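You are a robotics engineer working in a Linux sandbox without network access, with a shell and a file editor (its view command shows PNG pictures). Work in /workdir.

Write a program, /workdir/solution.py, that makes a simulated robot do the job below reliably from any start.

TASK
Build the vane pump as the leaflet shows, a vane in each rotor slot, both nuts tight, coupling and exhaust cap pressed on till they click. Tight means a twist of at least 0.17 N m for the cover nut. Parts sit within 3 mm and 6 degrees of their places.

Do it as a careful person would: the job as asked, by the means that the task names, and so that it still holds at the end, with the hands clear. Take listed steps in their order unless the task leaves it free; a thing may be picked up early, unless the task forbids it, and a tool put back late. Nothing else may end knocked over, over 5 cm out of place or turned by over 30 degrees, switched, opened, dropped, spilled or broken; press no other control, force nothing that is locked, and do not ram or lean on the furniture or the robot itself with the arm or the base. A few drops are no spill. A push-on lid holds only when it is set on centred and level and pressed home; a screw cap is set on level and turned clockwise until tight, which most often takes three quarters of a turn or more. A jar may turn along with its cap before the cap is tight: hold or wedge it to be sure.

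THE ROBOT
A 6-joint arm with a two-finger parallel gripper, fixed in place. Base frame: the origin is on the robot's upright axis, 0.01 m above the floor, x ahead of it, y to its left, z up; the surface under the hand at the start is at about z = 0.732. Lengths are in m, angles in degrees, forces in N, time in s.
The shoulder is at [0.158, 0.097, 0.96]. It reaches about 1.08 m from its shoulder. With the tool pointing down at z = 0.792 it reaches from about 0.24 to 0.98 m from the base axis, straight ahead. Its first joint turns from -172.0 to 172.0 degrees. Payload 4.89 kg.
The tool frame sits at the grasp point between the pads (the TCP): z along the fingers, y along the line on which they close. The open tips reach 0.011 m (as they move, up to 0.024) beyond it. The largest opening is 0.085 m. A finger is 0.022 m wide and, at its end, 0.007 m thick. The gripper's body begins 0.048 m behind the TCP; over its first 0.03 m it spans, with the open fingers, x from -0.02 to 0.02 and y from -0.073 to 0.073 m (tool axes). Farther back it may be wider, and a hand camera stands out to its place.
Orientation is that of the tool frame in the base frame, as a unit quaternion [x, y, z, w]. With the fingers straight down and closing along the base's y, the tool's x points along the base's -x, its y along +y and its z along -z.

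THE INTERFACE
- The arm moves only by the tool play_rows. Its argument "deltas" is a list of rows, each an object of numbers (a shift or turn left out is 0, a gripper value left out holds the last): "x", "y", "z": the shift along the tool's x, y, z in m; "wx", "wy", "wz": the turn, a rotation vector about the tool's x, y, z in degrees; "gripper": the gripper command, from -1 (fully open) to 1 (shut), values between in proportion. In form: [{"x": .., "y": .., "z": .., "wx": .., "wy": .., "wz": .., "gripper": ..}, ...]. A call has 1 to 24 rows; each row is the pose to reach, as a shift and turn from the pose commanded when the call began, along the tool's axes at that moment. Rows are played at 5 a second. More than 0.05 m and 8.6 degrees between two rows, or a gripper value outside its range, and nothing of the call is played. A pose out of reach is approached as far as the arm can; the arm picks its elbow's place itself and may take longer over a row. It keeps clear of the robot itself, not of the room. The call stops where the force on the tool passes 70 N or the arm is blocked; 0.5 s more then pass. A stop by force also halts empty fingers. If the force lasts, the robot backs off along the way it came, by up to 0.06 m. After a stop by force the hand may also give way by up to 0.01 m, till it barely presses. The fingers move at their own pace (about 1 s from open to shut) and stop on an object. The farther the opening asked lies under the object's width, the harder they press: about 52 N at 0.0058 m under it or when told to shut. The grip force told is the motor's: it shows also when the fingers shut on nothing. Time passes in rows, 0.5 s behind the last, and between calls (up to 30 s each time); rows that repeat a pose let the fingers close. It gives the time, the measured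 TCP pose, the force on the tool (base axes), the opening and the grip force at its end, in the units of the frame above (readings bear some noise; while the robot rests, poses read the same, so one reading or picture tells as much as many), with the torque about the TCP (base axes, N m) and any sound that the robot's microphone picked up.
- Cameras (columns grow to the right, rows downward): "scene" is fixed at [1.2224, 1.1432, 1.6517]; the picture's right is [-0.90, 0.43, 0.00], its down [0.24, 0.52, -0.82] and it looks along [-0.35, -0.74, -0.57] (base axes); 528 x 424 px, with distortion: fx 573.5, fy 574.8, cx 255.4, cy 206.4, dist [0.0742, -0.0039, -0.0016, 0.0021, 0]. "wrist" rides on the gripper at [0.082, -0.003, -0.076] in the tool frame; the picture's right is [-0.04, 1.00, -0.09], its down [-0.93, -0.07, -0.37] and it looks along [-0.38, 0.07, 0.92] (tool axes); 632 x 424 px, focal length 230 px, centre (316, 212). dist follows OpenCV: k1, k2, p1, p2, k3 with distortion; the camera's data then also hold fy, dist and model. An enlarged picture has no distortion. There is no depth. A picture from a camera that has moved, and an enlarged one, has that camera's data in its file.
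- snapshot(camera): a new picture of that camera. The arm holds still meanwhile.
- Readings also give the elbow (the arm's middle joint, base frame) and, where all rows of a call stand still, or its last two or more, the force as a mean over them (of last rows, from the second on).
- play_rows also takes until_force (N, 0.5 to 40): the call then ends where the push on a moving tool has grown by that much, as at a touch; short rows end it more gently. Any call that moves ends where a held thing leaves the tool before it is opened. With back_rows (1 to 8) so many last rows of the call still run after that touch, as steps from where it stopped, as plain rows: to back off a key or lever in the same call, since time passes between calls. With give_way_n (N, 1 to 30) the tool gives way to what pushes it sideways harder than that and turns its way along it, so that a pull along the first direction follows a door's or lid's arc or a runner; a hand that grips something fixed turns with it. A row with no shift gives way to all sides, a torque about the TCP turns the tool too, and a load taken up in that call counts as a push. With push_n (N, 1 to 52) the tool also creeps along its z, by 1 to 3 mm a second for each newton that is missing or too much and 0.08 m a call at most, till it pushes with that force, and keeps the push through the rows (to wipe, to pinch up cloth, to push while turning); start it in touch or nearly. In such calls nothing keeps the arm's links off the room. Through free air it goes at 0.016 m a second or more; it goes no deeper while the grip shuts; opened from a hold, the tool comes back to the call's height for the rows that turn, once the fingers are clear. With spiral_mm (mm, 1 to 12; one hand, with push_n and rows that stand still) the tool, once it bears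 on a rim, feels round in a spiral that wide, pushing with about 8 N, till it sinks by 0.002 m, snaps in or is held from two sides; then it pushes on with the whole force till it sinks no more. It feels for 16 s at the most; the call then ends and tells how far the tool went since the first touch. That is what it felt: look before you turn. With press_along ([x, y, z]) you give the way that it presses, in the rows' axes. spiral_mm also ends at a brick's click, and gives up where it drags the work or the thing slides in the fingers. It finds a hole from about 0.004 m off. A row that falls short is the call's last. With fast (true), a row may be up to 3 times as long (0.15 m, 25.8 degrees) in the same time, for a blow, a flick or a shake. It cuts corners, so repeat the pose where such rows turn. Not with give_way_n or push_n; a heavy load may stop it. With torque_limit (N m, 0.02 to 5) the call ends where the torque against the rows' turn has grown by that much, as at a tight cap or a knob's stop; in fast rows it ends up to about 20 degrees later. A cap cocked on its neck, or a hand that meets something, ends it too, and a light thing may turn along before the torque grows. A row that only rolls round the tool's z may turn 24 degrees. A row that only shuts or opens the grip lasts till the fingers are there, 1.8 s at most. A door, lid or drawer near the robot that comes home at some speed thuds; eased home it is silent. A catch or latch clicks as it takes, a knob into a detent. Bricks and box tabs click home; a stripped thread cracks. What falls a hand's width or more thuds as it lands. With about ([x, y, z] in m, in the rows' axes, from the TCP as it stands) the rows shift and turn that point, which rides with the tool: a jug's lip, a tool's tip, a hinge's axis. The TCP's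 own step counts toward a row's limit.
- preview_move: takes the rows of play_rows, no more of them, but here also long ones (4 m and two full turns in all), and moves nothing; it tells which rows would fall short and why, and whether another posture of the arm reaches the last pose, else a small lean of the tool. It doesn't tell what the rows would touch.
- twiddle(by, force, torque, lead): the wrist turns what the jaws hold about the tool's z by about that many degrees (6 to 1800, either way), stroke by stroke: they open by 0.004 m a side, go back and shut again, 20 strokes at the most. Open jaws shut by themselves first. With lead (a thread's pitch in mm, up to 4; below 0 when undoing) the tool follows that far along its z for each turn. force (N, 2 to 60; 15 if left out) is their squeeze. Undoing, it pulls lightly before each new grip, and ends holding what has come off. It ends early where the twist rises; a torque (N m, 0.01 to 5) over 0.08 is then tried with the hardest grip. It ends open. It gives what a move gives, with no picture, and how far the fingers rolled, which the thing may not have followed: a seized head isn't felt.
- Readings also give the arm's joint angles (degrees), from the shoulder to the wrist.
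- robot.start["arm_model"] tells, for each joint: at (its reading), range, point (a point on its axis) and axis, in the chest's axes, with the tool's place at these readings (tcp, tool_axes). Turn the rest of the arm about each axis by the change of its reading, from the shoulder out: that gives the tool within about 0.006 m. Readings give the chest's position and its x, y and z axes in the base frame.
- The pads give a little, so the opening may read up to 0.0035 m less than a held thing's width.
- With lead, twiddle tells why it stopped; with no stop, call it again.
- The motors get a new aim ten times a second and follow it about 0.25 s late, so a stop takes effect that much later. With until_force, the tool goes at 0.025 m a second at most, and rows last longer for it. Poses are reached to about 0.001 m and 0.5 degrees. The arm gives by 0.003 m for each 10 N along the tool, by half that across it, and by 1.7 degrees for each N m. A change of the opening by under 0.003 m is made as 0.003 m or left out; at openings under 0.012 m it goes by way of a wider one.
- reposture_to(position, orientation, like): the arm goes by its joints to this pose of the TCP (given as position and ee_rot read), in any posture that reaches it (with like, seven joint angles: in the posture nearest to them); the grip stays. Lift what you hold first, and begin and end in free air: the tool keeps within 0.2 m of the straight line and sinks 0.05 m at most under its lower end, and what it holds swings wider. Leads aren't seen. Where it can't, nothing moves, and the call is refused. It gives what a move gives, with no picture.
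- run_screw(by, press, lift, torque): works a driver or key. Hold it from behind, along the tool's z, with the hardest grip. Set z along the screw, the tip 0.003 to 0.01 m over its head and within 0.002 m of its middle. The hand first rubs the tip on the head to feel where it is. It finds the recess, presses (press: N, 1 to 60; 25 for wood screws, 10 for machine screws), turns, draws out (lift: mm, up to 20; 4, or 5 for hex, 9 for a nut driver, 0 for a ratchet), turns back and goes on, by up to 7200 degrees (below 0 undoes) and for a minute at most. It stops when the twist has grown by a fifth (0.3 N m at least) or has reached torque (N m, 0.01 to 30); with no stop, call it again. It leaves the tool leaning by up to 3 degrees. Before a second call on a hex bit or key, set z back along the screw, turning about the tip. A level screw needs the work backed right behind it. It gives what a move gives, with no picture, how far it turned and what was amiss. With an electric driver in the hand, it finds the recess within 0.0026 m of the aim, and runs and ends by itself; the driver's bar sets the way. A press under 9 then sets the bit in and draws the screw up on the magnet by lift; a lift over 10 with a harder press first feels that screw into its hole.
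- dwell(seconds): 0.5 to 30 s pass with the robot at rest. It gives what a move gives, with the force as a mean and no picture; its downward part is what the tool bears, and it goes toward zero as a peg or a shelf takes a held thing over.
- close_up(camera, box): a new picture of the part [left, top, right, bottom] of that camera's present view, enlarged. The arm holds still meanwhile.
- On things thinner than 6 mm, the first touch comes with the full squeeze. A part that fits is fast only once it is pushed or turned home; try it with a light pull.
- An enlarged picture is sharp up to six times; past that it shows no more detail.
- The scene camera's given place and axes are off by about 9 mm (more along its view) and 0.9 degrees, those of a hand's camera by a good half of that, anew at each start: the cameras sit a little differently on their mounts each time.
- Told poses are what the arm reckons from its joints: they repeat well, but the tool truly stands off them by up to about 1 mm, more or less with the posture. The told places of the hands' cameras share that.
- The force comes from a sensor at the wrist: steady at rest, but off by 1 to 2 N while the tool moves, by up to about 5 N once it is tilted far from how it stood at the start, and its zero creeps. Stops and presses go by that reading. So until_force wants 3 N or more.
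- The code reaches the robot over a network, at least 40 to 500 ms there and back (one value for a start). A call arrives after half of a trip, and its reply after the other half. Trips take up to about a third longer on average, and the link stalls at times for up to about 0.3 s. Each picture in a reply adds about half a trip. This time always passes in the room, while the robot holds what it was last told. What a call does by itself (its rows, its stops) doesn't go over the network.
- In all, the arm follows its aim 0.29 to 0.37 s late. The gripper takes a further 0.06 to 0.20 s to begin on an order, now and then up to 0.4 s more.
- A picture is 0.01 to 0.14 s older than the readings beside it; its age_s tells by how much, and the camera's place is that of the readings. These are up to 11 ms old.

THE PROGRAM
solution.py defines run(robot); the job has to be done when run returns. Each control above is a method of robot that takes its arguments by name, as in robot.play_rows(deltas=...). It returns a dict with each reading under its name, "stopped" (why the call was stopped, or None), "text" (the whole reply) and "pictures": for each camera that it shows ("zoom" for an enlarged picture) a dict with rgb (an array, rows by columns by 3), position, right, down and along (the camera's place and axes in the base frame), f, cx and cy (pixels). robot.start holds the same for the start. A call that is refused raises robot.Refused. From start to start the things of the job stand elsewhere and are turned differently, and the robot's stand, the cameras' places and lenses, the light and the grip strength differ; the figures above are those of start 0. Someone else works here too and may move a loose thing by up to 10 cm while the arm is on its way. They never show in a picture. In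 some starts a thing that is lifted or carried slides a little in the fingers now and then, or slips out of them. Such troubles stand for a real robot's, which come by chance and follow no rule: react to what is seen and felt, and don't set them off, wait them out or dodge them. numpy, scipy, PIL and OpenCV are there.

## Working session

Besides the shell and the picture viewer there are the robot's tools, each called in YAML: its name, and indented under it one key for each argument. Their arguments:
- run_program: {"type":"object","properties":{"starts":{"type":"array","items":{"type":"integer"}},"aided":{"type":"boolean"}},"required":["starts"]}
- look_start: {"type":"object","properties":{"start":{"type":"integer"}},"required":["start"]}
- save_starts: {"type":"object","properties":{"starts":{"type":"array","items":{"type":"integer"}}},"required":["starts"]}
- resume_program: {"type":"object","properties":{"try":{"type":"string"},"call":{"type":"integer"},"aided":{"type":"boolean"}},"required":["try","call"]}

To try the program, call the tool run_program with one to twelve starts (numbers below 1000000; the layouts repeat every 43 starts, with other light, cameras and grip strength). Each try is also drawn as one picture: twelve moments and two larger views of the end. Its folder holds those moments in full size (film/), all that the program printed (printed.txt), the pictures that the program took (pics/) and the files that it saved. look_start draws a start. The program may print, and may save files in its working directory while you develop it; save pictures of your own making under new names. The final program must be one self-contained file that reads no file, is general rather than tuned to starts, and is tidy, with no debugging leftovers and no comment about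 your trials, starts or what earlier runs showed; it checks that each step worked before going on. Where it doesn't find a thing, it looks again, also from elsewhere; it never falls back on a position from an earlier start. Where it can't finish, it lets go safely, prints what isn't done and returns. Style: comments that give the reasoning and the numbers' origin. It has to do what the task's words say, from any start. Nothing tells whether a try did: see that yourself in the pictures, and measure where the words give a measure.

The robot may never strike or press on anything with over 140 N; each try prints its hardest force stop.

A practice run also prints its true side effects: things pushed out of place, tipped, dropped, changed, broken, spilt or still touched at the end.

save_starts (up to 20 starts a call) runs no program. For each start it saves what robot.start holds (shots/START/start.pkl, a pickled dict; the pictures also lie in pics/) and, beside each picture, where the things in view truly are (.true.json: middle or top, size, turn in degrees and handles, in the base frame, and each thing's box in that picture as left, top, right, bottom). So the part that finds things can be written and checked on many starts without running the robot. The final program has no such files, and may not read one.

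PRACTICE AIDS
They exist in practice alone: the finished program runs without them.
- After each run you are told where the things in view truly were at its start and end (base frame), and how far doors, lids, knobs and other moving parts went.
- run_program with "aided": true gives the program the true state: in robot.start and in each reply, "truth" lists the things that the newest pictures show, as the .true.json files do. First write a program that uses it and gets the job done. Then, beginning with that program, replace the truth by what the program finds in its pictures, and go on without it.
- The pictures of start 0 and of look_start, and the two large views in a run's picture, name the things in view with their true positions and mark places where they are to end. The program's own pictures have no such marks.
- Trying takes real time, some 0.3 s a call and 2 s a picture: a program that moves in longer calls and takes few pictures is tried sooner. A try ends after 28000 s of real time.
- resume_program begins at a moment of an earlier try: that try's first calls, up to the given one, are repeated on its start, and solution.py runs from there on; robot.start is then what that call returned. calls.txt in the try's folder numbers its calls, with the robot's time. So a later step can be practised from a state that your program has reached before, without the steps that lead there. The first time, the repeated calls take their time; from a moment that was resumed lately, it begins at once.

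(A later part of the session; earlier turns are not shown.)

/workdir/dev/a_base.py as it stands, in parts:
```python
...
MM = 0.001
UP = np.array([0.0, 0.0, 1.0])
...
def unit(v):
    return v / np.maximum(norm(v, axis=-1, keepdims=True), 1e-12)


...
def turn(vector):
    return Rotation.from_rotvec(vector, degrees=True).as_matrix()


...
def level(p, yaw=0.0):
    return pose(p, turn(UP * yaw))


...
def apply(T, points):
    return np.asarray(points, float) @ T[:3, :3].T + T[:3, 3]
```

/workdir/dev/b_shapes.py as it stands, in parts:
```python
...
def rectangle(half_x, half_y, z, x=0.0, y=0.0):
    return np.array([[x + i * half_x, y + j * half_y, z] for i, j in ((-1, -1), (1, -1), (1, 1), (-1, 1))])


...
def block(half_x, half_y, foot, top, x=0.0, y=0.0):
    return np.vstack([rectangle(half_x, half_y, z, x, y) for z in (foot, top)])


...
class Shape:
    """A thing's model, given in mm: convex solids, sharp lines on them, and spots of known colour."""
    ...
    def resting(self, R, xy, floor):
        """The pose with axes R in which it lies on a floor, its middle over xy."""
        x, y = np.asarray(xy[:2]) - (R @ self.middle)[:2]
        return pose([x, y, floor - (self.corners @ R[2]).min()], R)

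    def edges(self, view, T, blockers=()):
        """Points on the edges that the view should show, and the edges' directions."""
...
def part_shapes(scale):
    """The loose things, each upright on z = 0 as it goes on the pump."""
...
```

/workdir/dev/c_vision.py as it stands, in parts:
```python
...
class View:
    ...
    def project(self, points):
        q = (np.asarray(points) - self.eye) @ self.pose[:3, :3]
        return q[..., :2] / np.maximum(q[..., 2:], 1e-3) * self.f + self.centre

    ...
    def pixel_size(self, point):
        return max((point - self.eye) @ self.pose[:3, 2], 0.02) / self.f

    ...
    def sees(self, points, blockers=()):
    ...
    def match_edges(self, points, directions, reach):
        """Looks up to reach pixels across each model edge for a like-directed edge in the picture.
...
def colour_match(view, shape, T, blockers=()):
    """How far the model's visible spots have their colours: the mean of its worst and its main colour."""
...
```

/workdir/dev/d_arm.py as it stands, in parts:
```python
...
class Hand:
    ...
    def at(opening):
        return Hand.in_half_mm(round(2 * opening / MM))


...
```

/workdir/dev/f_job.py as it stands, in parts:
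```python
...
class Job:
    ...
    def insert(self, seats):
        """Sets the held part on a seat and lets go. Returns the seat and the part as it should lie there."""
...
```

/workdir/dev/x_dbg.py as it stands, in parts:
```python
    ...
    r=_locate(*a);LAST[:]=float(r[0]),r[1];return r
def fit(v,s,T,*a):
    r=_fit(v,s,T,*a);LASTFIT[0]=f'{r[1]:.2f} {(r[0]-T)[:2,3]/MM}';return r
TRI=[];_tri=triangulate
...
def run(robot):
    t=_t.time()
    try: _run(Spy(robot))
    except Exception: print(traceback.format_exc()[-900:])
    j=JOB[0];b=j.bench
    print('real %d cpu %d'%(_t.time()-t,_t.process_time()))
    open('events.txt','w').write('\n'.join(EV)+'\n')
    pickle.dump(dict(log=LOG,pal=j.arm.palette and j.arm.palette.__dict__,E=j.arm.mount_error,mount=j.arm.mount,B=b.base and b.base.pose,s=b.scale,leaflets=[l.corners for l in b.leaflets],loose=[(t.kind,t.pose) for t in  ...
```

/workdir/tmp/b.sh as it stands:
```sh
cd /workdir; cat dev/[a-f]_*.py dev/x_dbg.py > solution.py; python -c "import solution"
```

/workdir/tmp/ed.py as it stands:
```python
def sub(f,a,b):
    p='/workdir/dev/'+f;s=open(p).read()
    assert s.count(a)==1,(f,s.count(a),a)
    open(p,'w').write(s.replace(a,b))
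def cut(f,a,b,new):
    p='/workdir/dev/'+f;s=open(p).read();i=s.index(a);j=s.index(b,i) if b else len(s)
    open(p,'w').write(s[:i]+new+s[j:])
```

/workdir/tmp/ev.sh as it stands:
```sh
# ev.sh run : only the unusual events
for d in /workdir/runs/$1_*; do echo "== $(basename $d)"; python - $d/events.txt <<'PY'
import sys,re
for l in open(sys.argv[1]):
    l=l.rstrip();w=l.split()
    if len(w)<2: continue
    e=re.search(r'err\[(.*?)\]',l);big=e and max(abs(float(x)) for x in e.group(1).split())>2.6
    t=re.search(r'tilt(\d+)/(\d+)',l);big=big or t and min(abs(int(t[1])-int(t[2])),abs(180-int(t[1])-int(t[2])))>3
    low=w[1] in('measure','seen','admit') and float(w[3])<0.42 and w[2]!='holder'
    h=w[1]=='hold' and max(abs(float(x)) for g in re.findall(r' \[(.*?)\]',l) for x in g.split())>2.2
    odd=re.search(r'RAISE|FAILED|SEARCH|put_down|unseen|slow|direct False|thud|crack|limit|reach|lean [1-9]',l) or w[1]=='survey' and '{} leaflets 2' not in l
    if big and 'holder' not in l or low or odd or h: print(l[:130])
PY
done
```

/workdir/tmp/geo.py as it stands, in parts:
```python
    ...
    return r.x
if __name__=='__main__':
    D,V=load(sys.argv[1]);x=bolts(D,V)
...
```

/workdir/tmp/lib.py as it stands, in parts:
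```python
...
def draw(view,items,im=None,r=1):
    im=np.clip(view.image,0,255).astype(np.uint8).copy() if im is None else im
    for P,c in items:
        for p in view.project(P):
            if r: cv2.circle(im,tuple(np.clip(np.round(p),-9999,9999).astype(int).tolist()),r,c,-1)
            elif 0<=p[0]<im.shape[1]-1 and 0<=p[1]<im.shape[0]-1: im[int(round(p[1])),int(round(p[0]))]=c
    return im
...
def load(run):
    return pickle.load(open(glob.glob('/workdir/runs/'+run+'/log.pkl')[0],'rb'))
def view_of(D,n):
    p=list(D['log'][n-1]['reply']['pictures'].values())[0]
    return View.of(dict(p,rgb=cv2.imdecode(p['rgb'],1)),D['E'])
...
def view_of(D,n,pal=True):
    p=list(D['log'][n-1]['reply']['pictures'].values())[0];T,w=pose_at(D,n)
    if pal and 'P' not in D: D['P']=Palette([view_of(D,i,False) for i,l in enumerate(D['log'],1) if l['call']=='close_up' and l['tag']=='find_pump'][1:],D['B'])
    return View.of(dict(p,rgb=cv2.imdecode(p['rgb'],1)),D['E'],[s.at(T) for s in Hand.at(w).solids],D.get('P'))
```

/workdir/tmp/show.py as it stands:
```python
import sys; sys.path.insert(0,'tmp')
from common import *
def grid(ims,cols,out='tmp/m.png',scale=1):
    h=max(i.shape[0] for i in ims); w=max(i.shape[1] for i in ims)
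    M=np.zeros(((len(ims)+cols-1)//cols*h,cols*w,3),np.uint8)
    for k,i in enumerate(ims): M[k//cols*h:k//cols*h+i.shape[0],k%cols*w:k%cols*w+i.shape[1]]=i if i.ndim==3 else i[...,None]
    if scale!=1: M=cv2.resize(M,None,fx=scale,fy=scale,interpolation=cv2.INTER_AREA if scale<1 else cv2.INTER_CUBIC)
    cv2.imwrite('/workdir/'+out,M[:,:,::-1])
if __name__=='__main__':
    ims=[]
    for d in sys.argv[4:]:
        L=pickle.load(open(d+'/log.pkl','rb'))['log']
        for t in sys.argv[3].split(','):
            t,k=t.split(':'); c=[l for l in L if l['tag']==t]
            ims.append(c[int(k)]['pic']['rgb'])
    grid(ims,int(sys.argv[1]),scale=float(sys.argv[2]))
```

run_program:
  starts: [12,14,1,25,27,38]
  aided: true

```text
start 12: the program ran to its end; ended at 110 s after 76 calls; force stops 0; side effects: pump rotor is still touched; picture: runs/024_start12/film.png
truly, at the start (base frame, m): slotted rotor middle [0.717, 0.054, 0.746], turned -91.0 degrees; iron stator middle [0.912, 0.195, 0.746], turned -142.0 degrees; pump cover middle [1.07, 0.296, 0.741], turned -170.0 degrees; pump vane middle [0.717, -0.041, 0.753], turned -164.0 degrees; pump vane middle [0.685, -0.046, 0.753], turned 37.0 degrees; pump vane middle [0.659, -0.065, 0.753], turned 20.0 degrees; pump vane middle [0.635, -0.061, 0.753], turned 20.0 degrees; inlet strainer middle [0.696, -0.213, 0.744], turned 3.0 degrees; cover nut middle [0.687, -0.147, 0.742], turned -106.0 degrees; cover nut middle [0.975, 0.012, 0.742], turned 84.0 degrees; drive coupling middle [0.673, 0.073, 0.744], turned 153.0 degrees; exhaust cap middle [0.851, -0.1, 0.743], turned -119.0 degrees; vane holder middle [0.682, -0.043, 0.741], turned -160.0 degrees
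truly, at the end (base frame, m): slotted rotor middle [0.841, 0.061, 0.86], turned -91.0 degrees; iron stator middle [0.912, 0.195, 0.746], turned -142.0 degrees; pump cover middle [1.07, 0.296, 0.741], turned -170.0 degrees; pump vane middle [0.717, -0.041, 0.753], turned -164.0 degrees; pump vane middle [0.685, -0.046, 0.753], turned 37.0 degrees; pump vane middle [0.659, -0.065, 0.753], turned 20.0 degrees; pump vane middle [0.635, -0.061, 0.753], turned 20.0 degrees; inlet strainer middle [0.696, -0.213, 0.744], turned 3.0 degrees; cover nut middle [0.687, -0.147, 0.742], turned -106.0 degrees; cover nut middle [0.975, 0.012, 0.742], turned 84.0 degrees; drive coupling middle [0.673, 0.073, 0.744], turned 153.0 degrees; exhaust cap middle [0.851, -0.1, 0.743], turned -119.0 degrees; vane holder middle [0.682, -0.043, 0.741], turned -160.0 degrees; leaflet middle [1.187, 0.022, 0.871], turned -137.0 degrees; leaflet middle [0.857, -0.304, 0.871], turned 44.0 degrees
y", line 1490, in set_on
    near, felt = self.bring(kind, seats)
                 ~~~~~~~~~~^^^^^^^^^^^^^
  File "solution.py", line 1473, in bring
    seat, thing = self.insert(seats)
                  ~~~~~~~~~~~^^^^^^^
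  File "solution.py", line 1671, in g
    try: r=f(*a,**k)
           ~^^^^^^^^
  File "solution.py", line 1398, in insert
    self.measure_hold()
    ~~~~~~~~~~~~~~~~~^^
  File "solution.py", line 1671, in g
    try: r=f(*a,**k)
           ~^^^^^^^^
  File "solution.py", line 1348, in measure_hold
    fits = [judged(T, (0.5, 0.3, 0.3, 0.3, 0.4, 2), 1.5 * MM)]
            ~~~~~~^^^^^^^^^^^^^^^^^^^^^^^^^^^^^^^^^^^^^^^^^^^
  File "solution.py", line 1342, in judged
    seen, share = fit([view], held.shape, start, spread, reach, axes=axes)
                  ~~~^^^^^^^^^^^^^^^^^^^^^^^^^^^^^^^^^^^^^^^^^^^^^^^^^^^^^
TypeError: fit() got an unexpected keyword argument 'axes'

real 88 cpu 12

start 14: the program ran to its end; ended at 81 s after 73 calls; force stops 0; side effects: pump rotor is still touched; picture: runs/024_start14/film.png
truly, at the start (base frame, m): slotted rotor middle [0.553, -0.125, 0.745], turned 135.0 degrees; iron stator middle [0.896, 0.093, 0.745], turned -109.0 degrees; pump cover middle [1.083, 0.238, 0.74], turned 113.0 degrees; pump vane middle [0.733, -0.196, 0.753], turned 19.0 degrees; pump vane middle [0.712, -0.206, 0.753], turned 23.0 degrees; pump vane middle [0.689, -0.208, 0.753], turned 35.0 degrees; pump vane middle [0.637, -0.232, 0.753], turned 35.0 degrees; inlet strainer middle [0.549, -0.252, 0.743], turned 131.0 degrees; cover nut middle [0.63, -0.288, 0.742], turned -36.0 degrees; cover nut middle [0.617, -0.18, 0.742], turned -151.0 degrees; drive coupling middle [0.735, -0.12, 0.743], turned -153.0 degrees; exhaust cap middle [0.963, 0.179, 0.742], turned -28.0 degrees; vane holder middle [0.697, -0.214, 0.74], turned -153.0 degrees; leaflet middle [0.792, -0.377, 0.874], turned 39.0 degrees
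truly, at the end (base frame, m): slotted rotor middle [0.806, -0.012, 0.86], turned 174.0 degrees; iron stator middle [0.896, 0.093, 0.745], turned -109.0 degrees; pump cover middle [1.083, 0.238, 0.74], turned 113.0 degrees; pump vane middle [0.733, -0.196, 0.753], turned 19.0 degrees; pump vane middle [0.712, -0.206, 0.753], turned 23.0 degrees; pump vane middle [0.689, -0.208, 0.753], turned 35.0 degrees; pump vane middle [0.637, -0.232, 0.753], turned 35.0 degrees; inlet strainer middle [0.549, -0.252, 0.743], turned 131.0 degrees; cover nut middle [0.63, -0.288, 0.742], turned -36.0 degrees; cover nut middle [0.617, -0.18, 0.742], turned -151.0 degrees; drive coupling middle [0.735, -0.12, 0.743], turned -153.0 degrees; exhaust cap middle [0.963, 0.179, 0.742], turned -28.0 degrees; vane holder middle [0.697, -0.214, 0.74], turned -153.0 degrees; leaflet middle [1.18, -0.061, 0.874], turned -140.0 degrees; leaflet middle [0.792, -0.377, 0.874], turned 39.0 degrees
y", line 1490, in set_on
    near, felt = self.bring(kind, seats)
                 ~~~~~~~~~~^^^^^^^^^^^^^
  File "solution.py", line 1473, in bring
    seat, thing = self.insert(seats)
                  ~~~~~~~~~~~^^^^^^^
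  File "solution.py", line 1671, in g
    try: r=f(*a,**k)
           ~^^^^^^^^
  File "solution.py", line 1398, in insert
    self.measure_hold()
    ~~~~~~~~~~~~~~~~~^^
  File "solution.py", line 1671, in g
    try: r=f(*a,**k)
           ~^^^^^^^^
  File "solution.py", line 1348, in measure_hold
    fits = [judged(T, (0.5, 0.3, 0.3, 0.3, 0.4, 2), 1.5 * MM)]
            ~~~~~~^^^^^^^^^^^^^^^^^^^^^^^^^^^^^^^^^^^^^^^^^^^
  File "solution.py", line 1342, in judged
    seen, share = fit([view], held.shape, start, spread, reach, axes=axes)
                  ~~~^^^^^^^^^^^^^^^^^^^^^^^^^^^^^^^^^^^^^^^^^^^^^^^^^^^^^
TypeError: fit() got an unexpected keyword argument 'axes'

real 77 cpu 13

start 1: the program ran to its end; ended at 80 s after 68 calls; force stops 0; side effects: pump rotor is still touched; picture: runs/024_start1/film.png
truly, at the start (base frame, m): slotted rotor middle [0.627, 0.064, 0.757], turned 91.0 degrees; iron stator middle [0.712, -0.209, 0.757], turned 101.0 degrees; pump cover middle [0.661, 0.376, 0.752], turned 99.0 degrees; pump vane middle [0.816, 0.29, 0.765], turned 83.0 degrees; pump vane middle [0.807, 0.273, 0.765], turned 75.0 degrees; pump vane middle [0.791, 0.251, 0.765], turned 63.0 degrees; pump vane middle [0.802, 0.212, 0.765], turned 52.0 degrees; inlet strainer middle [0.599, -0.111, 0.755], turned -175.0 degrees; cover nut middle [0.761, -0.096, 0.753], turned 174.0 degrees; cover nut middle [0.834, -0.075, 0.753], turned -33.0 degrees; drive coupling middle [0.879, 0.149, 0.755], turned 94.0 degrees; exhaust cap middle [0.676, 0.066, 0.754], turned -153.0 degrees
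truly, at the end (base frame, m): slotted rotor middle [0.751, 0.056, 0.879], turned 41.0 degrees; iron stator middle [0.712, -0.209, 0.757], turned 101.0 degrees; pump cover middle [0.661, 0.376, 0.752], turned 99.0 degrees; pump vane middle [0.816, 0.29, 0.765], turned 83.0 degrees; pump vane middle [0.807, 0.273, 0.765], turned 75.0 degrees; pump vane middle [0.791, 0.251, 0.765], turned 63.0 degrees; pump vane middle [0.802, 0.212, 0.765], turned 52.0 degrees; inlet strainer middle [0.599, -0.111, 0.755], turned -175.0 degrees; cover nut middle [0.761, -0.096, 0.753], turned 174.0 degrees; cover nut middle [0.834, -0.075, 0.753], turned -33.0 degrees; drive coupling middle [0.879, 0.149, 0.755], turned 94.0 degrees; exhaust cap middle [0.676, 0.066, 0.754], turned -153.0 degrees; vane holder middle [0.803, 0.256, 0.752], turned -105.0 degrees; leaflet middle [1.031, 0.279, 0.882], turned -91.0 degrees; leaflet middle [1.011, -0.203, 0.882], turned 86.0 degrees
y", line 1490, in set_on
    near, felt = self.bring(kind, seats)
                 ~~~~~~~~~~^^^^^^^^^^^^^
  File "solution.py", line 1473, in bring
    seat, thing = self.insert(seats)
                  ~~~~~~~~~~~^^^^^^^
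  File "solution.py", line 1671, in g
    try: r=f(*a,**k)
           ~^^^^^^^^
  File "solution.py", line 1398, in insert
    self.measure_hold()
    ~~~~~~~~~~~~~~~~~^^
  File "solution.py", line 1671, in g
    try: r=f(*a,**k)
           ~^^^^^^^^
  File "solution.py", line 1348, in measure_hold
    fits = [judged(T, (0.5, 0.3, 0.3, 0.3, 0.4, 2), 1.5 * MM)]
            ~~~~~~^^^^^^^^^^^^^^^^^^^^^^^^^^^^^^^^^^^^^^^^^^^
  File "solution.py", line 1342, in judged
    seen, share = fit([view], held.shape, start, spread, reach, axes=axes)
                  ~~~^^^^^^^^^^^^^^^^^^^^^^^^^^^^^^^^^^^^^^^^^^^^^^^^^^^^^
TypeError: fit() got an unexpected keyword argument 'axes'

real 70 cpu 10

start 25: the program ran to its end; ended at 74 s after 67 calls; force stops 0; side effects: pump rotor is still touched; picture: runs/024_start25/film.png
truly, at the start (base frame, m): slotted rotor middle [0.443, -0.015, 0.761], turned 74.0 degrees; iron stator middle [0.868, 0.289, 0.761], turned 2.0 degrees; pump cover middle [1.002, 0.482, 0.756], turned 29.0 degrees; pump vane middle [0.581, 0.004, 0.768], turned 53.0 degrees; pump vane middle [0.569, -0.019, 0.768], turned 53.0 degrees; pump vane middle [0.541, -0.036, 0.768], turned 48.0 degrees; pump vane middle [0.524, -0.09, 0.768], turned 61.0 degrees; inlet strainer middle [0.689, 0.227, 0.758], turned 48.0 degrees; cover nut middle [0.676, 0.003, 0.757], turned -168.0 degrees; cover nut middle [0.606, -0.171, 0.757], turned 37.0 degrees; drive coupling middle [0.767, -0.009, 0.759], turned 87.0 degrees; exhaust cap middle [0.443, 0.032, 0.757], turned 7.0 degrees
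truly, at the end (base frame, m): slotted rotor middle [0.741, 0.144, 0.877], turned -176.0 degrees; iron stator middle [0.868, 0.289, 0.761], turned 2.0 degrees; pump cover middle [1.002, 0.482, 0.756], turned 29.0 degrees; pump vane middle [0.581, 0.004, 0.768], turned 53.0 degrees; pump vane middle [0.569, -0.019, 0.768], turned 53.0 degrees; pump vane middle [0.541, -0.036, 0.768], turned 48.0 degrees; pump vane middle [0.524, -0.09, 0.768], turned 61.0 degrees; inlet strainer middle [0.689, 0.227, 0.758], turned 48.0 degrees; cover nut middle [0.676, 0.003, 0.757], turned -168.0 degrees; cover nut middle [0.606, -0.171, 0.757], turned 37.0 degrees; drive coupling middle [0.767, -0.009, 0.759], turned 87.0 degrees; exhaust cap middle [0.443, 0.032, 0.757], turned 7.0 degrees; vane holder middle [0.551, -0.037, 0.756], turned -127.0 degrees; leaflet middle [1.087, 0.104, 0.872], turned -129.0 degrees; leaflet middle [0.794, -0.218, 0.872], turned 49.0 degrees
y", line 1490, in set_on
    near, felt = self.bring(kind, seats)
                 ~~~~~~~~~~^^^^^^^^^^^^^
  File "solution.py", line 1473, in bring
    seat, thing = self.insert(seats)
                  ~~~~~~~~~~~^^^^^^^
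  File "solution.py", line 1671, in g
    try: r=f(*a,**k)
           ~^^^^^^^^
  File "solution.py", line 1398, in insert
    self.measure_hold()
    ~~~~~~~~~~~~~~~~~^^
  File "solution.py", line 1671, in g
    try: r=f(*a,**k)
           ~^^^^^^^^
  File "solution.py", line 1348, in measure_hold
    fits = [judged(T, (0.5, 0.3, 0.3, 0.3, 0.4, 2), 1.5 * MM)]
            ~~~~~~^^^^^^^^^^^^^^^^^^^^^^^^^^^^^^^^^^^^^^^^^^^
  File "solution.py", line 1342, in judged
    seen, share = fit([view], held.shape, start, spread, reach, axes=axes)
                  ~~~^^^^^^^^^^^^^^^^^^^^^^^^^^^^^^^^^^^^^^^^^^^^^^^^^^^^^
TypeError: fit() got an unexpected keyword argument 'axes'

real 69 cpu 10

start 27: the program ran to its end; ended at 78 s after 80 calls; force stops 0; side effects: pump rotor is still touched; picture: runs/024_start27/film.png
truly, at the start (base frame, m): slotted rotor middle [0.627, 0.013, 0.764], turned -82.0 degrees; iron stator middle [0.89, 0.287, 0.765], turned 161.0 degrees; pump cover middle [1.084, 0.216, 0.759], turned 84.0 degrees; pump vane middle [0.818, -0.056, 0.772], turned 46.0 degrees; pump vane middle [0.794, -0.068, 0.772], turned 40.0 degrees; pump vane middle [0.78, -0.086, 0.772], turned 46.0 degrees; pump vane middle [0.75, -0.124, 0.772], turned 53.0 degrees; inlet strainer middle [0.959, -0.013, 0.762], turned 104.0 degrees; cover nut middle [0.878, -0.078, 0.76], turned 171.0 degrees; cover nut middle [0.559, 0.021, 0.76], turned -44.0 degrees; drive coupling middle [0.716, -0.056, 0.762], turned 178.0 degrees; exhaust cap middle [0.738, 0.058, 0.761], turned 126.0 degrees
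truly, at the end (base frame, m): slotted rotor middle [0.892, 0.111, 0.886], turned -91.0 degrees; iron stator middle [0.89, 0.287, 0.765], turned 161.0 degrees; pump cover middle [1.084, 0.216, 0.759], turned 84.0 degrees; pump vane middle [0.818, -0.056, 0.772], turned 46.0 degrees; pump vane middle [0.794, -0.068, 0.772], turned 40.0 degrees; pump vane middle [0.78, -0.086, 0.772], turned 46.0 degrees; inlet strainer middle [0.959, -0.013, 0.762], turned 104.0 degrees; cover nut middle [0.878, -0.078, 0.76], turned 171.0 degrees; cover nut middle [0.559, 0.021, 0.76], turned -44.0 degrees; drive coupling middle [0.716, -0.056, 0.762], turned 178.0 degrees; exhaust cap middle [0.738, 0.058, 0.761], turned 126.0 degrees; vane holder middle [0.781, -0.095, 0.759], turned -133.0 degrees; leaflet middle [1.255, 0.077, 0.89], turned -136.0 degrees; leaflet middle [0.91, -0.256, 0.89], turned 44.0 degrees
y", line 1490, in set_on
    near, felt = self.bring(kind, seats)
                 ~~~~~~~~~~^^^^^^^^^^^^^
  File "solution.py", line 1473, in bring
    seat, thing = self.insert(seats)
                  ~~~~~~~~~~~^^^^^^^
  File "solution.py", line 1671, in g
    try: r=f(*a,**k)
           ~^^^^^^^^
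  File "solution.py", line 1398, in insert
    self.measure_hold()
    ~~~~~~~~~~~~~~~~~^^
  File "solution.py", line 1671, in g
    try: r=f(*a,**k)
           ~^^^^^^^^
  File "solution.py", line 1348, in measure_hold
    fits = [judged(T, (0.5, 0.3, 0.3, 0.3, 0.4, 2), 1.5 * MM)]
            ~~~~~~^^^^^^^^^^^^^^^^^^^^^^^^^^^^^^^^^^^^^^^^^^^
  File "solution.py", line 1342, in judged
    seen, share = fit([view], held.shape, start, spread, reach, axes=axes)
                  ~~~^^^^^^^^^^^^^^^^^^^^^^^^^^^^^^^^^^^^^^^^^^^^^^^^^^^^^
TypeError: fit() got an unexpected keyword argument 'axes'

real 78 cpu 14

start 38: the program ran to its end; ended at 124 s after 74 calls; force stops 0; side effects: pump rotor is still touched; picture: runs/024_start38/film.png
truly, at the start (base frame, m): slotted rotor middle [0.684, -0.031, 0.76], turned -164.0 degrees; iron stator middle [1.119, 0.065, 0.76], turned 150.0 degrees; pump cover middle [0.97, 0.157, 0.754], turned -97.0 degrees; pump vane middle [0.645, -0.166, 0.767], turned 16.0 degrees; pump vane middle [0.61, -0.196, 0.767], turned 27.0 degrees; pump vane middle [0.576, -0.211, 0.767], turned 28.0 degrees; pump vane middle [0.56, -0.234, 0.767], turned 29.0 degrees; inlet strainer middle [0.748, -0.206, 0.757], turned 96.0 degrees; cover nut middle [0.571, -0.075, 0.756], turned -35.0 degrees; cover nut middle [0.641, -0.088, 0.756], turned -91.0 degrees; drive coupling middle [0.963, 0.015, 0.758], turned -66.0 degrees; exhaust cap middle [0.727, 0.024, 0.756], turned 28.0 degrees
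truly, at the end (base frame, m): slotted rotor middle [0.844, -0.014, 0.878], turned 175.0 degrees; iron stator middle [1.119, 0.065, 0.76], turned 150.0 degrees; pump cover middle [0.97, 0.157, 0.754], turned -97.0 degrees; pump vane middle [0.645, -0.166, 0.767], turned 16.0 degrees; pump vane middle [0.61, -0.196, 0.767], turned 27.0 degrees; pump vane middle [0.576, -0.211, 0.767], turned 28.0 degrees; pump vane middle [0.56, -0.234, 0.767], turned 29.0 degrees; inlet strainer middle [0.748, -0.206, 0.757], turned 96.0 degrees; cover nut middle [0.571, -0.075, 0.756], turned -35.0 degrees; cover nut middle [0.641, -0.088, 0.756], turned -91.0 degrees; drive coupling middle [0.963, 0.015, 0.758], turned -66.0 degrees; exhaust cap middle [0.727, 0.024, 0.756], turned 28.0 degrees; vane holder middle [0.611, -0.194, 0.754], turned -152.0 degrees; leaflet middle [1.206, -0.081, 0.871], turned -138.0 degrees; leaflet middle [0.839, -0.381, 0.871], turned 40.0 degrees
y", line 1490, in set_on
    near, felt = self.bring(kind, seats)
                 ~~~~~~~~~~^^^^^^^^^^^^^
  File "solution.py", line 1473, in bring
    seat, thing = self.insert(seats)
                  ~~~~~~~~~~~^^^^^^^
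  File "solution.py", line 1671, in g
    try: r=f(*a,**k)
           ~^^^^^^^^
  File "solution.py", line 1398, in insert
    self.measure_hold()
    ~~~~~~~~~~~~~~~~~^^
  File "solution.py", line 1671, in g
    try: r=f(*a,**k)
           ~^^^^^^^^
  File "solution.py", line 1348, in measure_hold
    fits = [judged(T, (0.5, 0.3, 0.3, 0.3, 0.4, 2), 1.5 * MM)]
            ~~~~~~^^^^^^^^^^^^^^^^^^^^^^^^^^^^^^^^^^^^^^^^^^^
  File "solution.py", line 1342, in judged
    seen, share = fit([view], held.shape, start, spread, reach, axes=axes)
                  ~~~^^^^^^^^^^^^^^^^^^^^^^^^^^^^^^^^^^^^^^^^^^^^^^^^^^^^^
TypeError: fit() got an unexpected keyword argument 'axes'

real 92 cpu 12
```

```bash
cd /workdir && python - <<'E'
import sys;sys.path.insert(0,'tmp')
from ed import *
sub('x_dbg.py',"""def fit(v,s,T,*a):
    r=_fit(v,s,T,*a);""","""def fit(v,s,T,*a,**k):
    r=_fit(v,s,T,*a,**k);""")
sub('x_dbg.py',"print(traceback.format_exc()[-900:])","print(traceback.format_exc()[-300:]);EV.append('RAISE '+traceback.format_exc())")
E
sh tmp/b.sh; grep -n "def fit(v" solution.py; for d in runs/024_*; do echo $d; grep -E "survey|measure|holder" $d/events.txt | grep -v reject | cut -c1-120; done; sh tmp/ev.sh 024
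```

```text
476:def fit(views, shape, T, spread, reach, blockers=(), axes=np.eye(3)):
1697:def fit(v,s,T,*a,**k):
runs/024_start1
32   admit holder 0.33 [-204.   20.    8.] err[ 0.7  0.4 -0.4] yaw1 tilt0/0
55 survey missing {} leaflets 2 spots 571 [-440. -160.] [440. 140.]
59 measure rotor 0.56 [-0.5  1.  -0. ] err[-0.6  0.   0.2] yaw0 tilt0/0
runs/024_start12
31   admit holder 0.33 [187. -48.   8.] 
63 survey missing {} leaflets 2 spots 508 [-160. -160.] [480. 320.]
67 measure rotor 0.56 [-0.9  0.2  0. ] err[-0.2 -0.1 -0. ] yaw0 tilt0/0
runs/024_start14
52   admit holder 0.47 [212.  70.   8.] err[-0.6  0.5  0.1] yaw-0 tilt0/0
62 survey missing {} leaflets 2 spots 250 [-160. -160.] [420.  80.]
66 measure rotor 0.65 [ 0.3 -1.4 -0. ] err[ 0.1 -0.   0.3] yaw0 tilt0/0
runs/024_start25
34   admit holder 0.33 [265. -45.   8.] 
55 survey missing {} leaflets 2 spots 315 [-240. -160.] [420.  80.]
59 measure rotor 0.62 [0.3 0.  0. ] err[-0.2 -0.7 -0.3] yaw-0 tilt0/0
runs/024_start27
53   admit holder 0.43 [222.  53.   8.] err[ 0.  -0.6 -0.3] yaw0 tilt0/0
62 survey missing {'rotor': 1} leaflets 2 spots 626 [-140. -360.] [480. 300.]
72 measure rotor 0.58 [-1.7 -0.2 -0. ] err[0.3 0.1 0.3] yaw-1 tilt0/0
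runs/024_start38
50   admit holder 0.47 [293. -35.   8.] err[1.2 0.6 0.3] yaw1 tilt0/0
59 survey missing {} leaflets 2 spots 422 [-160. -160.] [420. 280.]
63 measure rotor 0.52 [-1.5  0.3  0. ] err[ 0.6  0.3 -0.3] yaw1 tilt0/0
== 024_start1
== 024_start12
== 024_start14
45   admit vane 0.92 [218.  64.  13.] err[-1.6 -4.9 -7.8] yaw-1 tilt0/0
46   admit vane 0.53 [199.  78.  13.] err[-0.9 -5.1 -7.8] yaw-3 tilt0/0
47   admit vane 0.93 [275.  50.  13.] err[-2.8 -5.5 -7.8] yaw-1 tilt0/0
48   admit vane 0.85 [176.  83.  13.] err[-1.  -5.4 -7.8] yaw-2 tilt0/0
== 024_start25
44   admit vane 0.40 [211. -49.  21.] err[ 0.5 -1.   0.2] yaw-13 tilt0/0
== 024_start27
45   admit vane 0.86 [197.  45.  14.] err[-0.1 -4.7 -7.8] yaw-4 tilt0/0
46   admit vane 0.96 [220.  47.  14.] err[-1.2 -4.5 -7.8] yaw1 tilt0/0
47   admit vane 0.90 [269.  55.  14.] err[-1.4 -5.  -7.8] yaw-1 tilt0/0
48   admit vane 0.51 [172.  52.  14.] err[-0.6 -4.4 -7.8] yaw-5 tilt0/0
62 survey missing {'rotor': 1} leaflets 2 spots 626 [-140. -360.] [480. 300.]
67   admit rotor 0.39 [ 258. -131.   14.] err[2.1 0.2 0.3] yaw-0 tilt0/0
68 SEARCH rotor True
== 024_start38
42   admit strainer 0.81 [196.  65.  11.] err[2.7 0.3 0.1] yaw-0 tilt0/0
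46   admit vane 0.74 [253. -29.  13.] err[ 0.8 -5.8 -7.4] yaw-3 tilt0/0
```

```bash
cd /workdir && cat tmp/lib.py && cat tmp/pics.py && grep -nE "rotor|holder" runs/024_start27/events.txt | cut -c1-100 | head -30
```

```text
import sys,glob,pickle,time; sys.path[:0]=['/workdir/tmp']
exec(''.join(open(f).read() for f in sorted(glob.glob('/workdir/dev/[a-f]_*.py'))))
from show import grid
def draw(view,items,im=None,r=1):
    im=np.clip(view.image,0,255).astype(np.uint8).copy() if im is None else im
    for P,c in items:
        for p in view.project(P):
            if r: cv2.circle(im,tuple(np.clip(np.round(p),-9999,9999).astype(int).tolist()),r,c,-1)
            elif 0<=p[0]<im.shape[1]-1 and 0<=p[1]<im.shape[0]-1: im[int(round(p[1])),int(round(p[0]))]=c
    return im
def truths(D):
    th={(t['name'],tuple(t['centre'])):t for l in D['log'] for t in l['truth']}
    names={'slotted rotor':'rotor','iron stator':'stator','pump cover':'cover','pump vane':'vane','inlet strainer':'strainer','cover nut':'nut','drive coupling':'coupling','exhaust cap':'cap','vane holder':'holder','leaflet':'leaflet'}
    return [dict(t,kind=names[t['name']]) for t in th.values() if t['name'] in names]
np.set_printoptions(suppress=True,precision=2,linewidth=200)
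def load(run):
    return pickle.load(open(glob.glob('/workdir/runs/'+run+'/log.pkl')[0],'rb'))
def view_of(D,n):
    p=list(D['log'][n-1]['reply']['pictures'].values())[0]
    return View.of(dict(p,rgb=cv2.imdecode(p['rgb'],1)),D['E'])
def pose_at(D,n):
    r=[l['reply'] for l in D['log'][:n] if 'position' in l['reply']][-1]
    return pose(r["position"], Rotation.from_quat(r["ee_rot"]).as_matrix()),r['grip_width']
def fake_job(D,n=None):
    j=Job.__new__(Job);a=j.arm=Arm.__new__(Arm);b=j.bench=Bench(a)
    a.pose,a.opening=pose_at(D,n or len(D['log']));a.aim=a.pose;a.held=None;a.mount=D['mount'];a.mount_error=D['E'];a.sounds=[]
    a.lens=View(np.eye(4),230,[315.5,211.5],[632,424])
    b.scale=D['s'];b.shapes=part_shapes(b.scale);b.base=Thing('base',pump_shape(b.scale),D['B']);b.table=D['B'][2,3];b.front=yaw_of(D['B'])-90
    b.leaflets=[Solid(c) for c in D['leaflets']];b.loose=[Thing(k,b.shapes[k],T) for k,T in D['loose']];b.fitted=[Thing(k,b.shapes[k],T) for k,T in D['fitted']]
    return j
def view_of(D,n,pal=True):
    p=list(D['log'][n-1]['reply']['pictures'].values())[0];T,w=pose_at(D,n)
    if pal and 'P' not in D: D['P']=Palette([view_of(D,i,False) for i,l in enumerate(D['log'],1) if l['call']=='close_up' and l['tag']=='find_pump'][1:],D['B'])
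    return View.of(dict(p,rgb=cv2.imdecode(p['rgb'],1)),D['E'],[s.at(T) for s in Hand.at(w).solids],D.get('P'))
from lib import *
import fnmatch
# pics.py cols scale run pattern...   (call numbers as in events.txt)
L=pickle.load(open('runs/'+sys.argv[3]+'/log.pkl','rb'))['log'];ims=[]
for i,l in enumerate(L,1):
    if l['call'] in('close_up','snapshot') and any(fnmatch.fnmatch(l['tag'],p) or p==str(i) or '-' in p and int(p.split('-')[0])<=i<=int(p.split('-')[1]) for p in sys.argv[4:]):
        im=cv2.imdecode(list(l['reply']['pictures'].values())[0]['rgb'],1);cv2.putText(im,f"{i} {l['tag']}",(4,22),0,0.8,(255,0,255),2);ims.append(im)
grid(ims,int(sys.argv[1]),scale=float(sys.argv[2]))
6:36   reject holder 0.21 [160. 178.   8.] 
7:37   reject holder 0.10 [281.  53.   8.] 
8:38   reject rotor 0.18 [185.  46.  20.] 
9:39   reject rotor 0.15 [260.  56.  20.] 
10:40   reject rotor 0.21 [188.  48.  20.] 
11:41   reject rotor 0.13 [262.  57.  20.] 
19:53   admit holder 0.43 [222.  53.   8.] err[ 0.  -0.6 -0.3] yaw0 tilt0/0
20:54   reject rotor 0.15 [184.  39.  27.] 
21:55   reject rotor 0.28 [283.  45.  27.] 
22:56   reject rotor 0.21 [253.  49.  27.] 
23:57   reject rotor 0.20 [194.  45.  27.] 
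29:62 survey missing {'rotor': 1} leaflets 2 spots 626 [-140. -360.] [480. 300.]
30:65   reject rotor 0.15 [255.  43.  27.] 
31:66   reject rotor 0.36 [279.  44.  27.] 
32:67   admit rotor 0.39 [ 258. -131.   14.] err[2.1 0.2 0.3] yaw-0 tilt0/0
33:68   reject rotor 0.16 [189.  45.  27.] 
34:68 SEARCH rotor True
35:72 measure rotor 0.58 [-1.7 -0.2 -0. ] err[0.3 0.1 0.3] yaw-1 tilt0/0
36:78 picked rotor cost 0.78 lean 0 direct True w 38.70 H [ 0.4 -0.1 15.2]
```

```bash
cd /workdir && cat > tmp/t_h.py <<'E'
from lib import *
D=load('024_start27');sh=part_shapes(D['s']);ims=[]
H=[T for k,T in D['loose'] if k=='holder'][0]
for n in (35,37,52,53):
    v=view_of(D,n);m=v.palette(v.image)
    ims.append(draw(v,[(sh['holder'].edges(v,H)[0],(255,0,255))],r=1 if n in(37,53) else 0))
    ims.append(np.uint8(np.dstack([m['grey'],m['table'],m['dark']])*255))
for n in (67,72):
    v=view_of(D,n);m=v.palette(v.image)
    ims.append(draw(v,[]));ims.append(np.uint8(np.dstack([m['grey'],m['table'],m['dark']])*255))
grid(ims,4,scale=0.75)
E
python tmp/t_h.py
```

```text
(no output)
```

View /workdir/tmp/m.png

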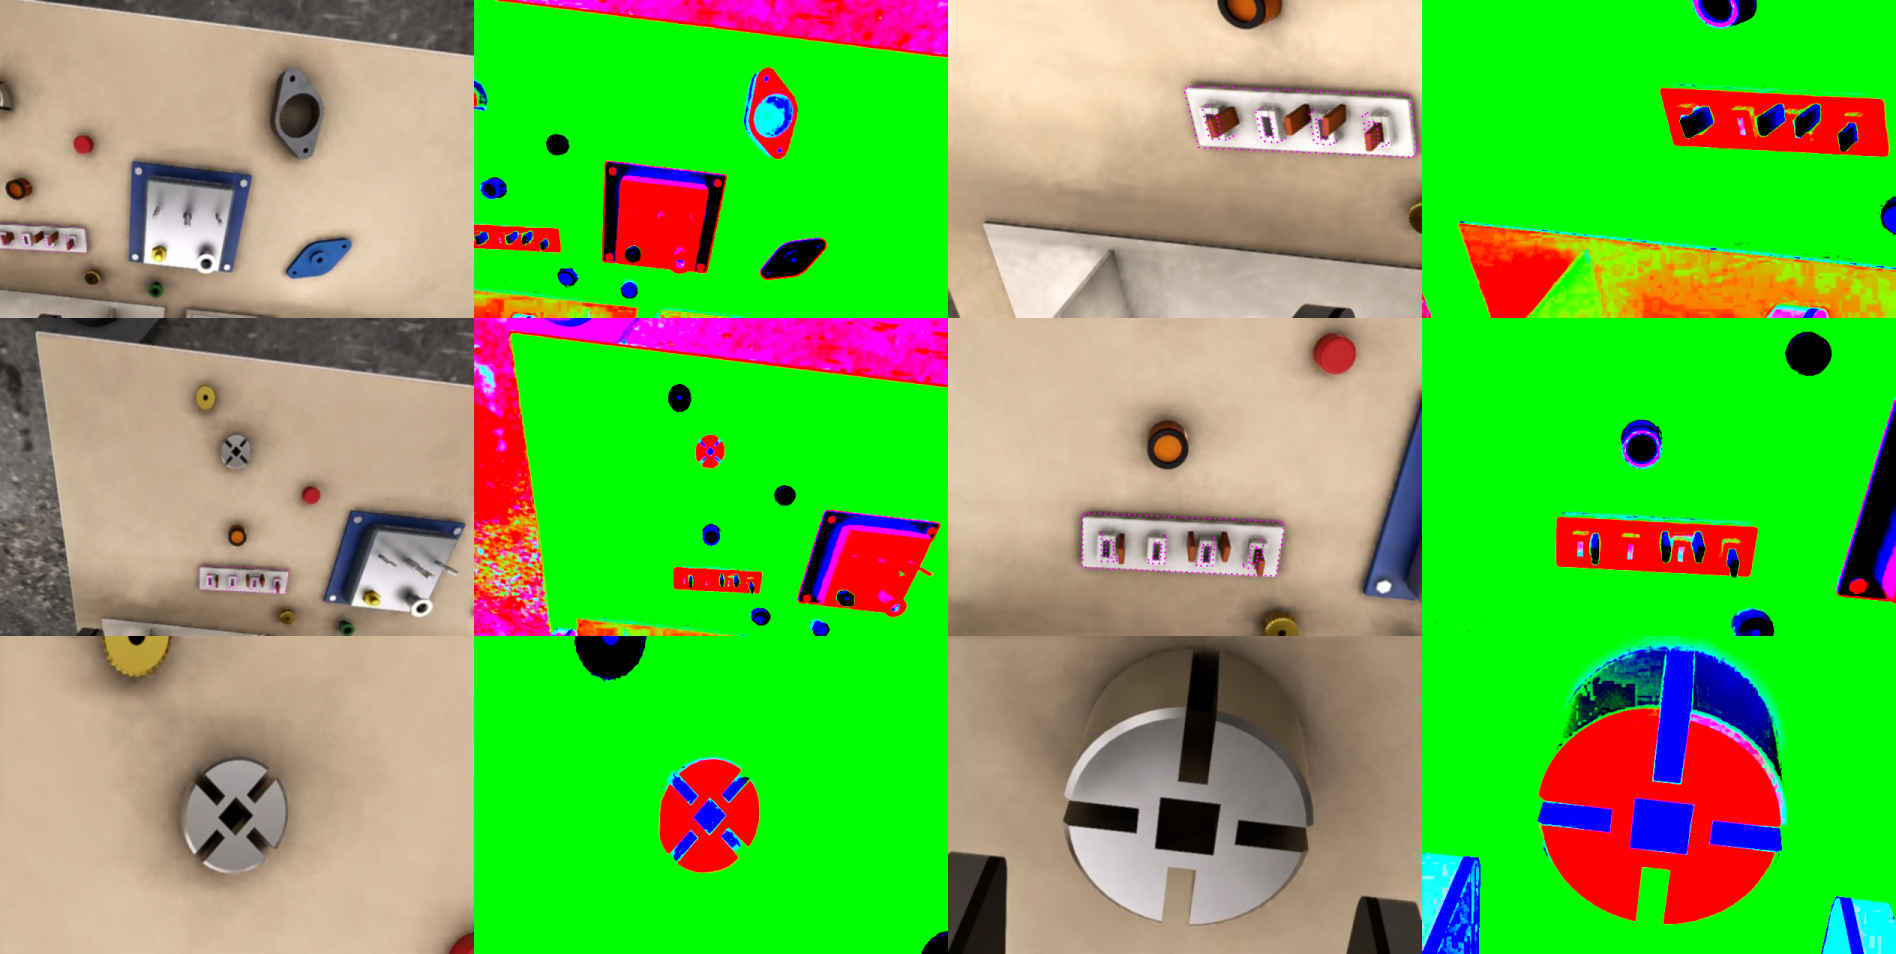

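```bash
cd /workdir && cat > tmp/t_h.py <<'E'
from lib import *
def over(v,shape,T,z=3,bl=()):
    P,d=shape.edges(v,T,bl);uv,nrm,f=v.match_edges(P,d,2);here=v.project(P);miss=((uv-here)*nrm).sum(1)
    ok=f&(abs(miss)<max(1.2,0.25*MM/v.pixel_size(T[:3,3])))
    lo=np.maximum(here.min(0)-12,0).astype(int);hi=np.minimum(here.max(0)+12,v.size).astype(int)
    z=min(632/(hi-lo)[0],424/(hi-lo)[1])
    im=cv2.resize(np.uint8(v.image)[lo[1]:hi[1],lo[0]:hi[0]],None,fx=z,fy=z,interpolation=cv2.INTER_CUBIC)
    for p,o in zip((here-lo+0.5)*z-0.5,ok): cv2.circle(im,tuple(np.round(p).astype(int).tolist()),2,(0,255,0) if o else (255,0,255),-1)
    out=np.zeros((424,632,3),np.uint8);out[:min(424,im.shape[0]),:min(632,im.shape[1])]=im[:424,:632]
    cv2.putText(out,f'{ok.mean():.2f} {colour_match(v,shape,T):.2f}',(4,410),0,0.8,(0,255,255),2)
    return out
if __name__=='__main__':
  ims=[]
  for run,hs,rs in (('024_start27',(37,53),(67,72)),('024_start14',(52,),()),('024_start1',(32,),())):
    D=load(run);sh=part_shapes(D['s'])
    H=[T for k,T in D['loose'] if k=='holder'][0]
    for n in hs:
        v=view_of(D,n);T,_=fit([v],sh['holder'],H,(2,2,0,0,0,2),3*MM);ims.append(over(v,sh['holder'],T))
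    for n in rs:
        v=view_of(D,n);t=[t for t in D['log'][n-1]['reply']['truth'] if 'rotor' in t['name']][0]
        T=sh['rotor'].resting(turn(UP*t['yaw']),t['centre'],D['B'][2,3]);T,_=fit([v],sh['rotor'],T,(2,2,0,0,0,2),3*MM);ims.append(over(v,sh['rotor'],T))
  grid(ims,3,scale=1)
E
python tmp/t_h.py
```

```text
(no output)
```

View /workdir/tmp/m.png

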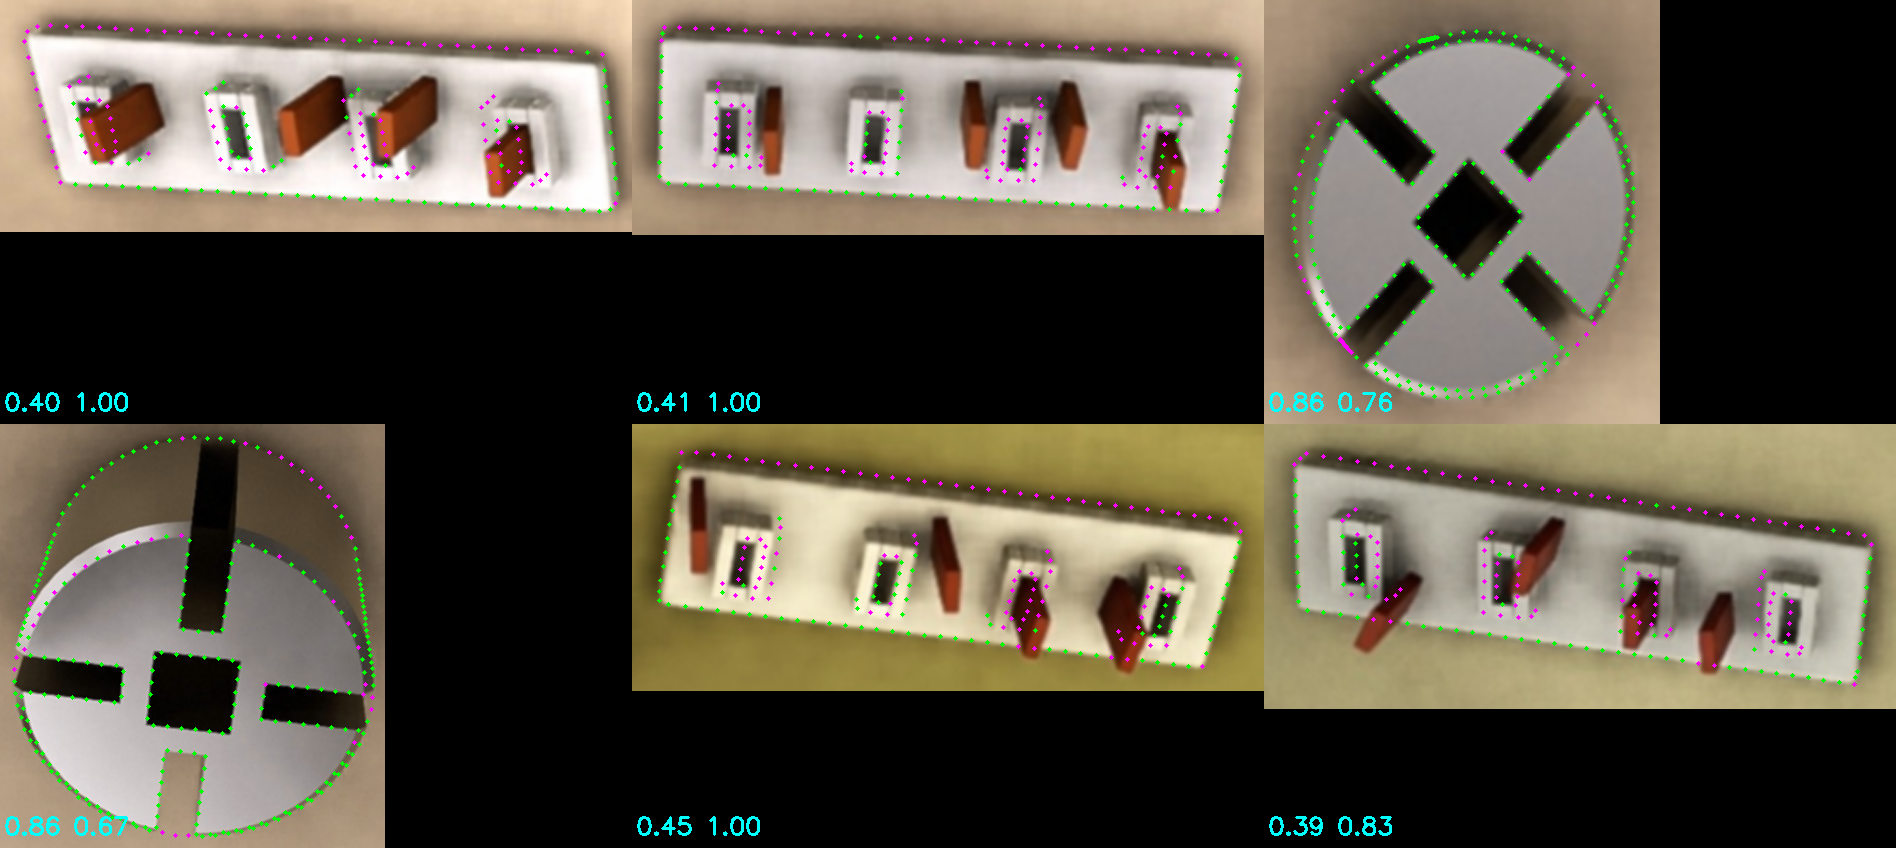

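```bash
cd /workdir && cat > tmp/t_h2.py <<'E'
from lib import *
from t_h import over
def mk(s,p):
    hx,hy,fl,sp,px,py,top,ix,iy=p;xs=np.array([-1.5,-.5,.5,1.5])*sp
    return Shape(s,[block(hx,hy,0,fl)]+[block(px,py,fl-0.7,top,x) for x in xs],[rectangle(hx,hy,fl)]+[rectangle(a,b,top,x) for x in xs for a,b in((ix,iy),(px,py))],[("grey", np.vstack([rectangle(x, 14, fl) for x in (8, 33, 62)]))],spacing=2.0,silhouette=False)
def basis(s,p,P):
    # which parameter moves each point: numeric via nearest loop param
    pass
ims=[]
for run in ('021_start18','021_start20','021_start30','021_start4','021_start8','021_start23'):
    D=load(run);s=D['s'];H=[T for k,T in D['loose'] if k=='holder'][0];vs=[]
    sh=part_shapes(s)['holder']
    for n,l in enumerate(D['log'],1):
        if l['call']=='close_up' and l['tag'] in('measure','examine'):
            v=view_of(D,n)
            if len(sh.edges(v,H)[0])>50: vs.append(v)
    p=np.array([69,19.2,7.7,34.5,6,10,16.3,2.4,6.2]);T=H
    def pts(p):
        hx,hy,fl,sp,px,py,top,ix,iy=p;xs=np.array([-1.5,-.5,.5,1.5])*sp
        L=[(rectangle(hx,hy,fl),20)]+[(rectangle(a,b,top,x),4) for x in xs for a,b in((ix,iy),(px,py))]
        P=[];Dd=[]
        for r,k in L:
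            for a,b in zip(r,np.roll(r,-1,0)):
                t=(np.arange(k)[:,None]+1)/(k+1);P.append(a+(b-a)*t);Dd.append(np.tile(unit(b-a),(k,1)))
        return np.vstack(P)*s*MM,np.vstack(Dd)
    x=np.r_[p,0,0,0]
    for reach in (2,1.5,1,0.7,0.5,0.5):
        Tt=H@level([x[9]*MM,x[10]*MM,0],x[11]);P,d=pts(x[:9]);W=apply(Tt,P);d=d@Tt[:3,:3].T;M=[]
        for v in vs:
            ok=v.sees(W,mk(s,x[:9]).at(Tt));uv,nr,f=v.match_edges(W,d,int(max(2,reach*MM/v.pixel_size(H[:3,3]))));M.append((v,uv,nr,f&ok))
        def res(x):
            W=apply(H@level([x[9]*MM,x[10]*MM,0],x[11]),pts(x[:9])[0]);return np.concatenate([((v.project(W)-uv)*nr).sum(1)[f] for v,uv,nr,f in M])
        x=least_squares(res,x,loss='cauchy',f_scale=0.7).x
    print(run,round(s,3),len(vs),x,(abs(res(x))<1.2).mean())
    v=min(vs,key=lambda v:v.pixel_size(H[:3,3]));ims.append(over(v,mk(s,x[:9]),H@level([x[9]*MM,x[10]*MM,0],x[11])))
grid(ims,3,scale=0.8)
E
python tmp/t_h2.py
```

```text
021_start18 1.028 21 [67.98 19.23  8.15 34.73  5.48 10.03 16.28  3.15  6.12  0.6   0.01 -0.01] 0.9028540065861691
021_start20 1.028 12 [69.01 19.29  6.27 34.66  6.06 10.01 15.96  2.53  6.28 -0.68  0.05 -0.02] 0.9096345514950166
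021_start30 0.981 20 [68.89 18.85  9.78 34.5   5.98  9.94 19.07  2.64  6.29  0.76  1.71 -2.56] 0.8803752931978108
021_start4 1.009 24 [69.61 18.05  5.07 34.88  6.06 10.23 14.66  2.51  6.33 -1.83 -1.06 -0.19] 0.7495238095238095
021_start8 0.997 26 [69.21 17.53  6.87 34.71  6.03  9.96 16.09  2.52  6.03  1.   -1.02 -0.04] 0.8025768911055694
021_start23 1.005 15 [69.46 19.21  7.71 34.71  5.37 10.13 16.43  3.26  6.15  0.71  0.12  0.03] 0.8767843726521413
```

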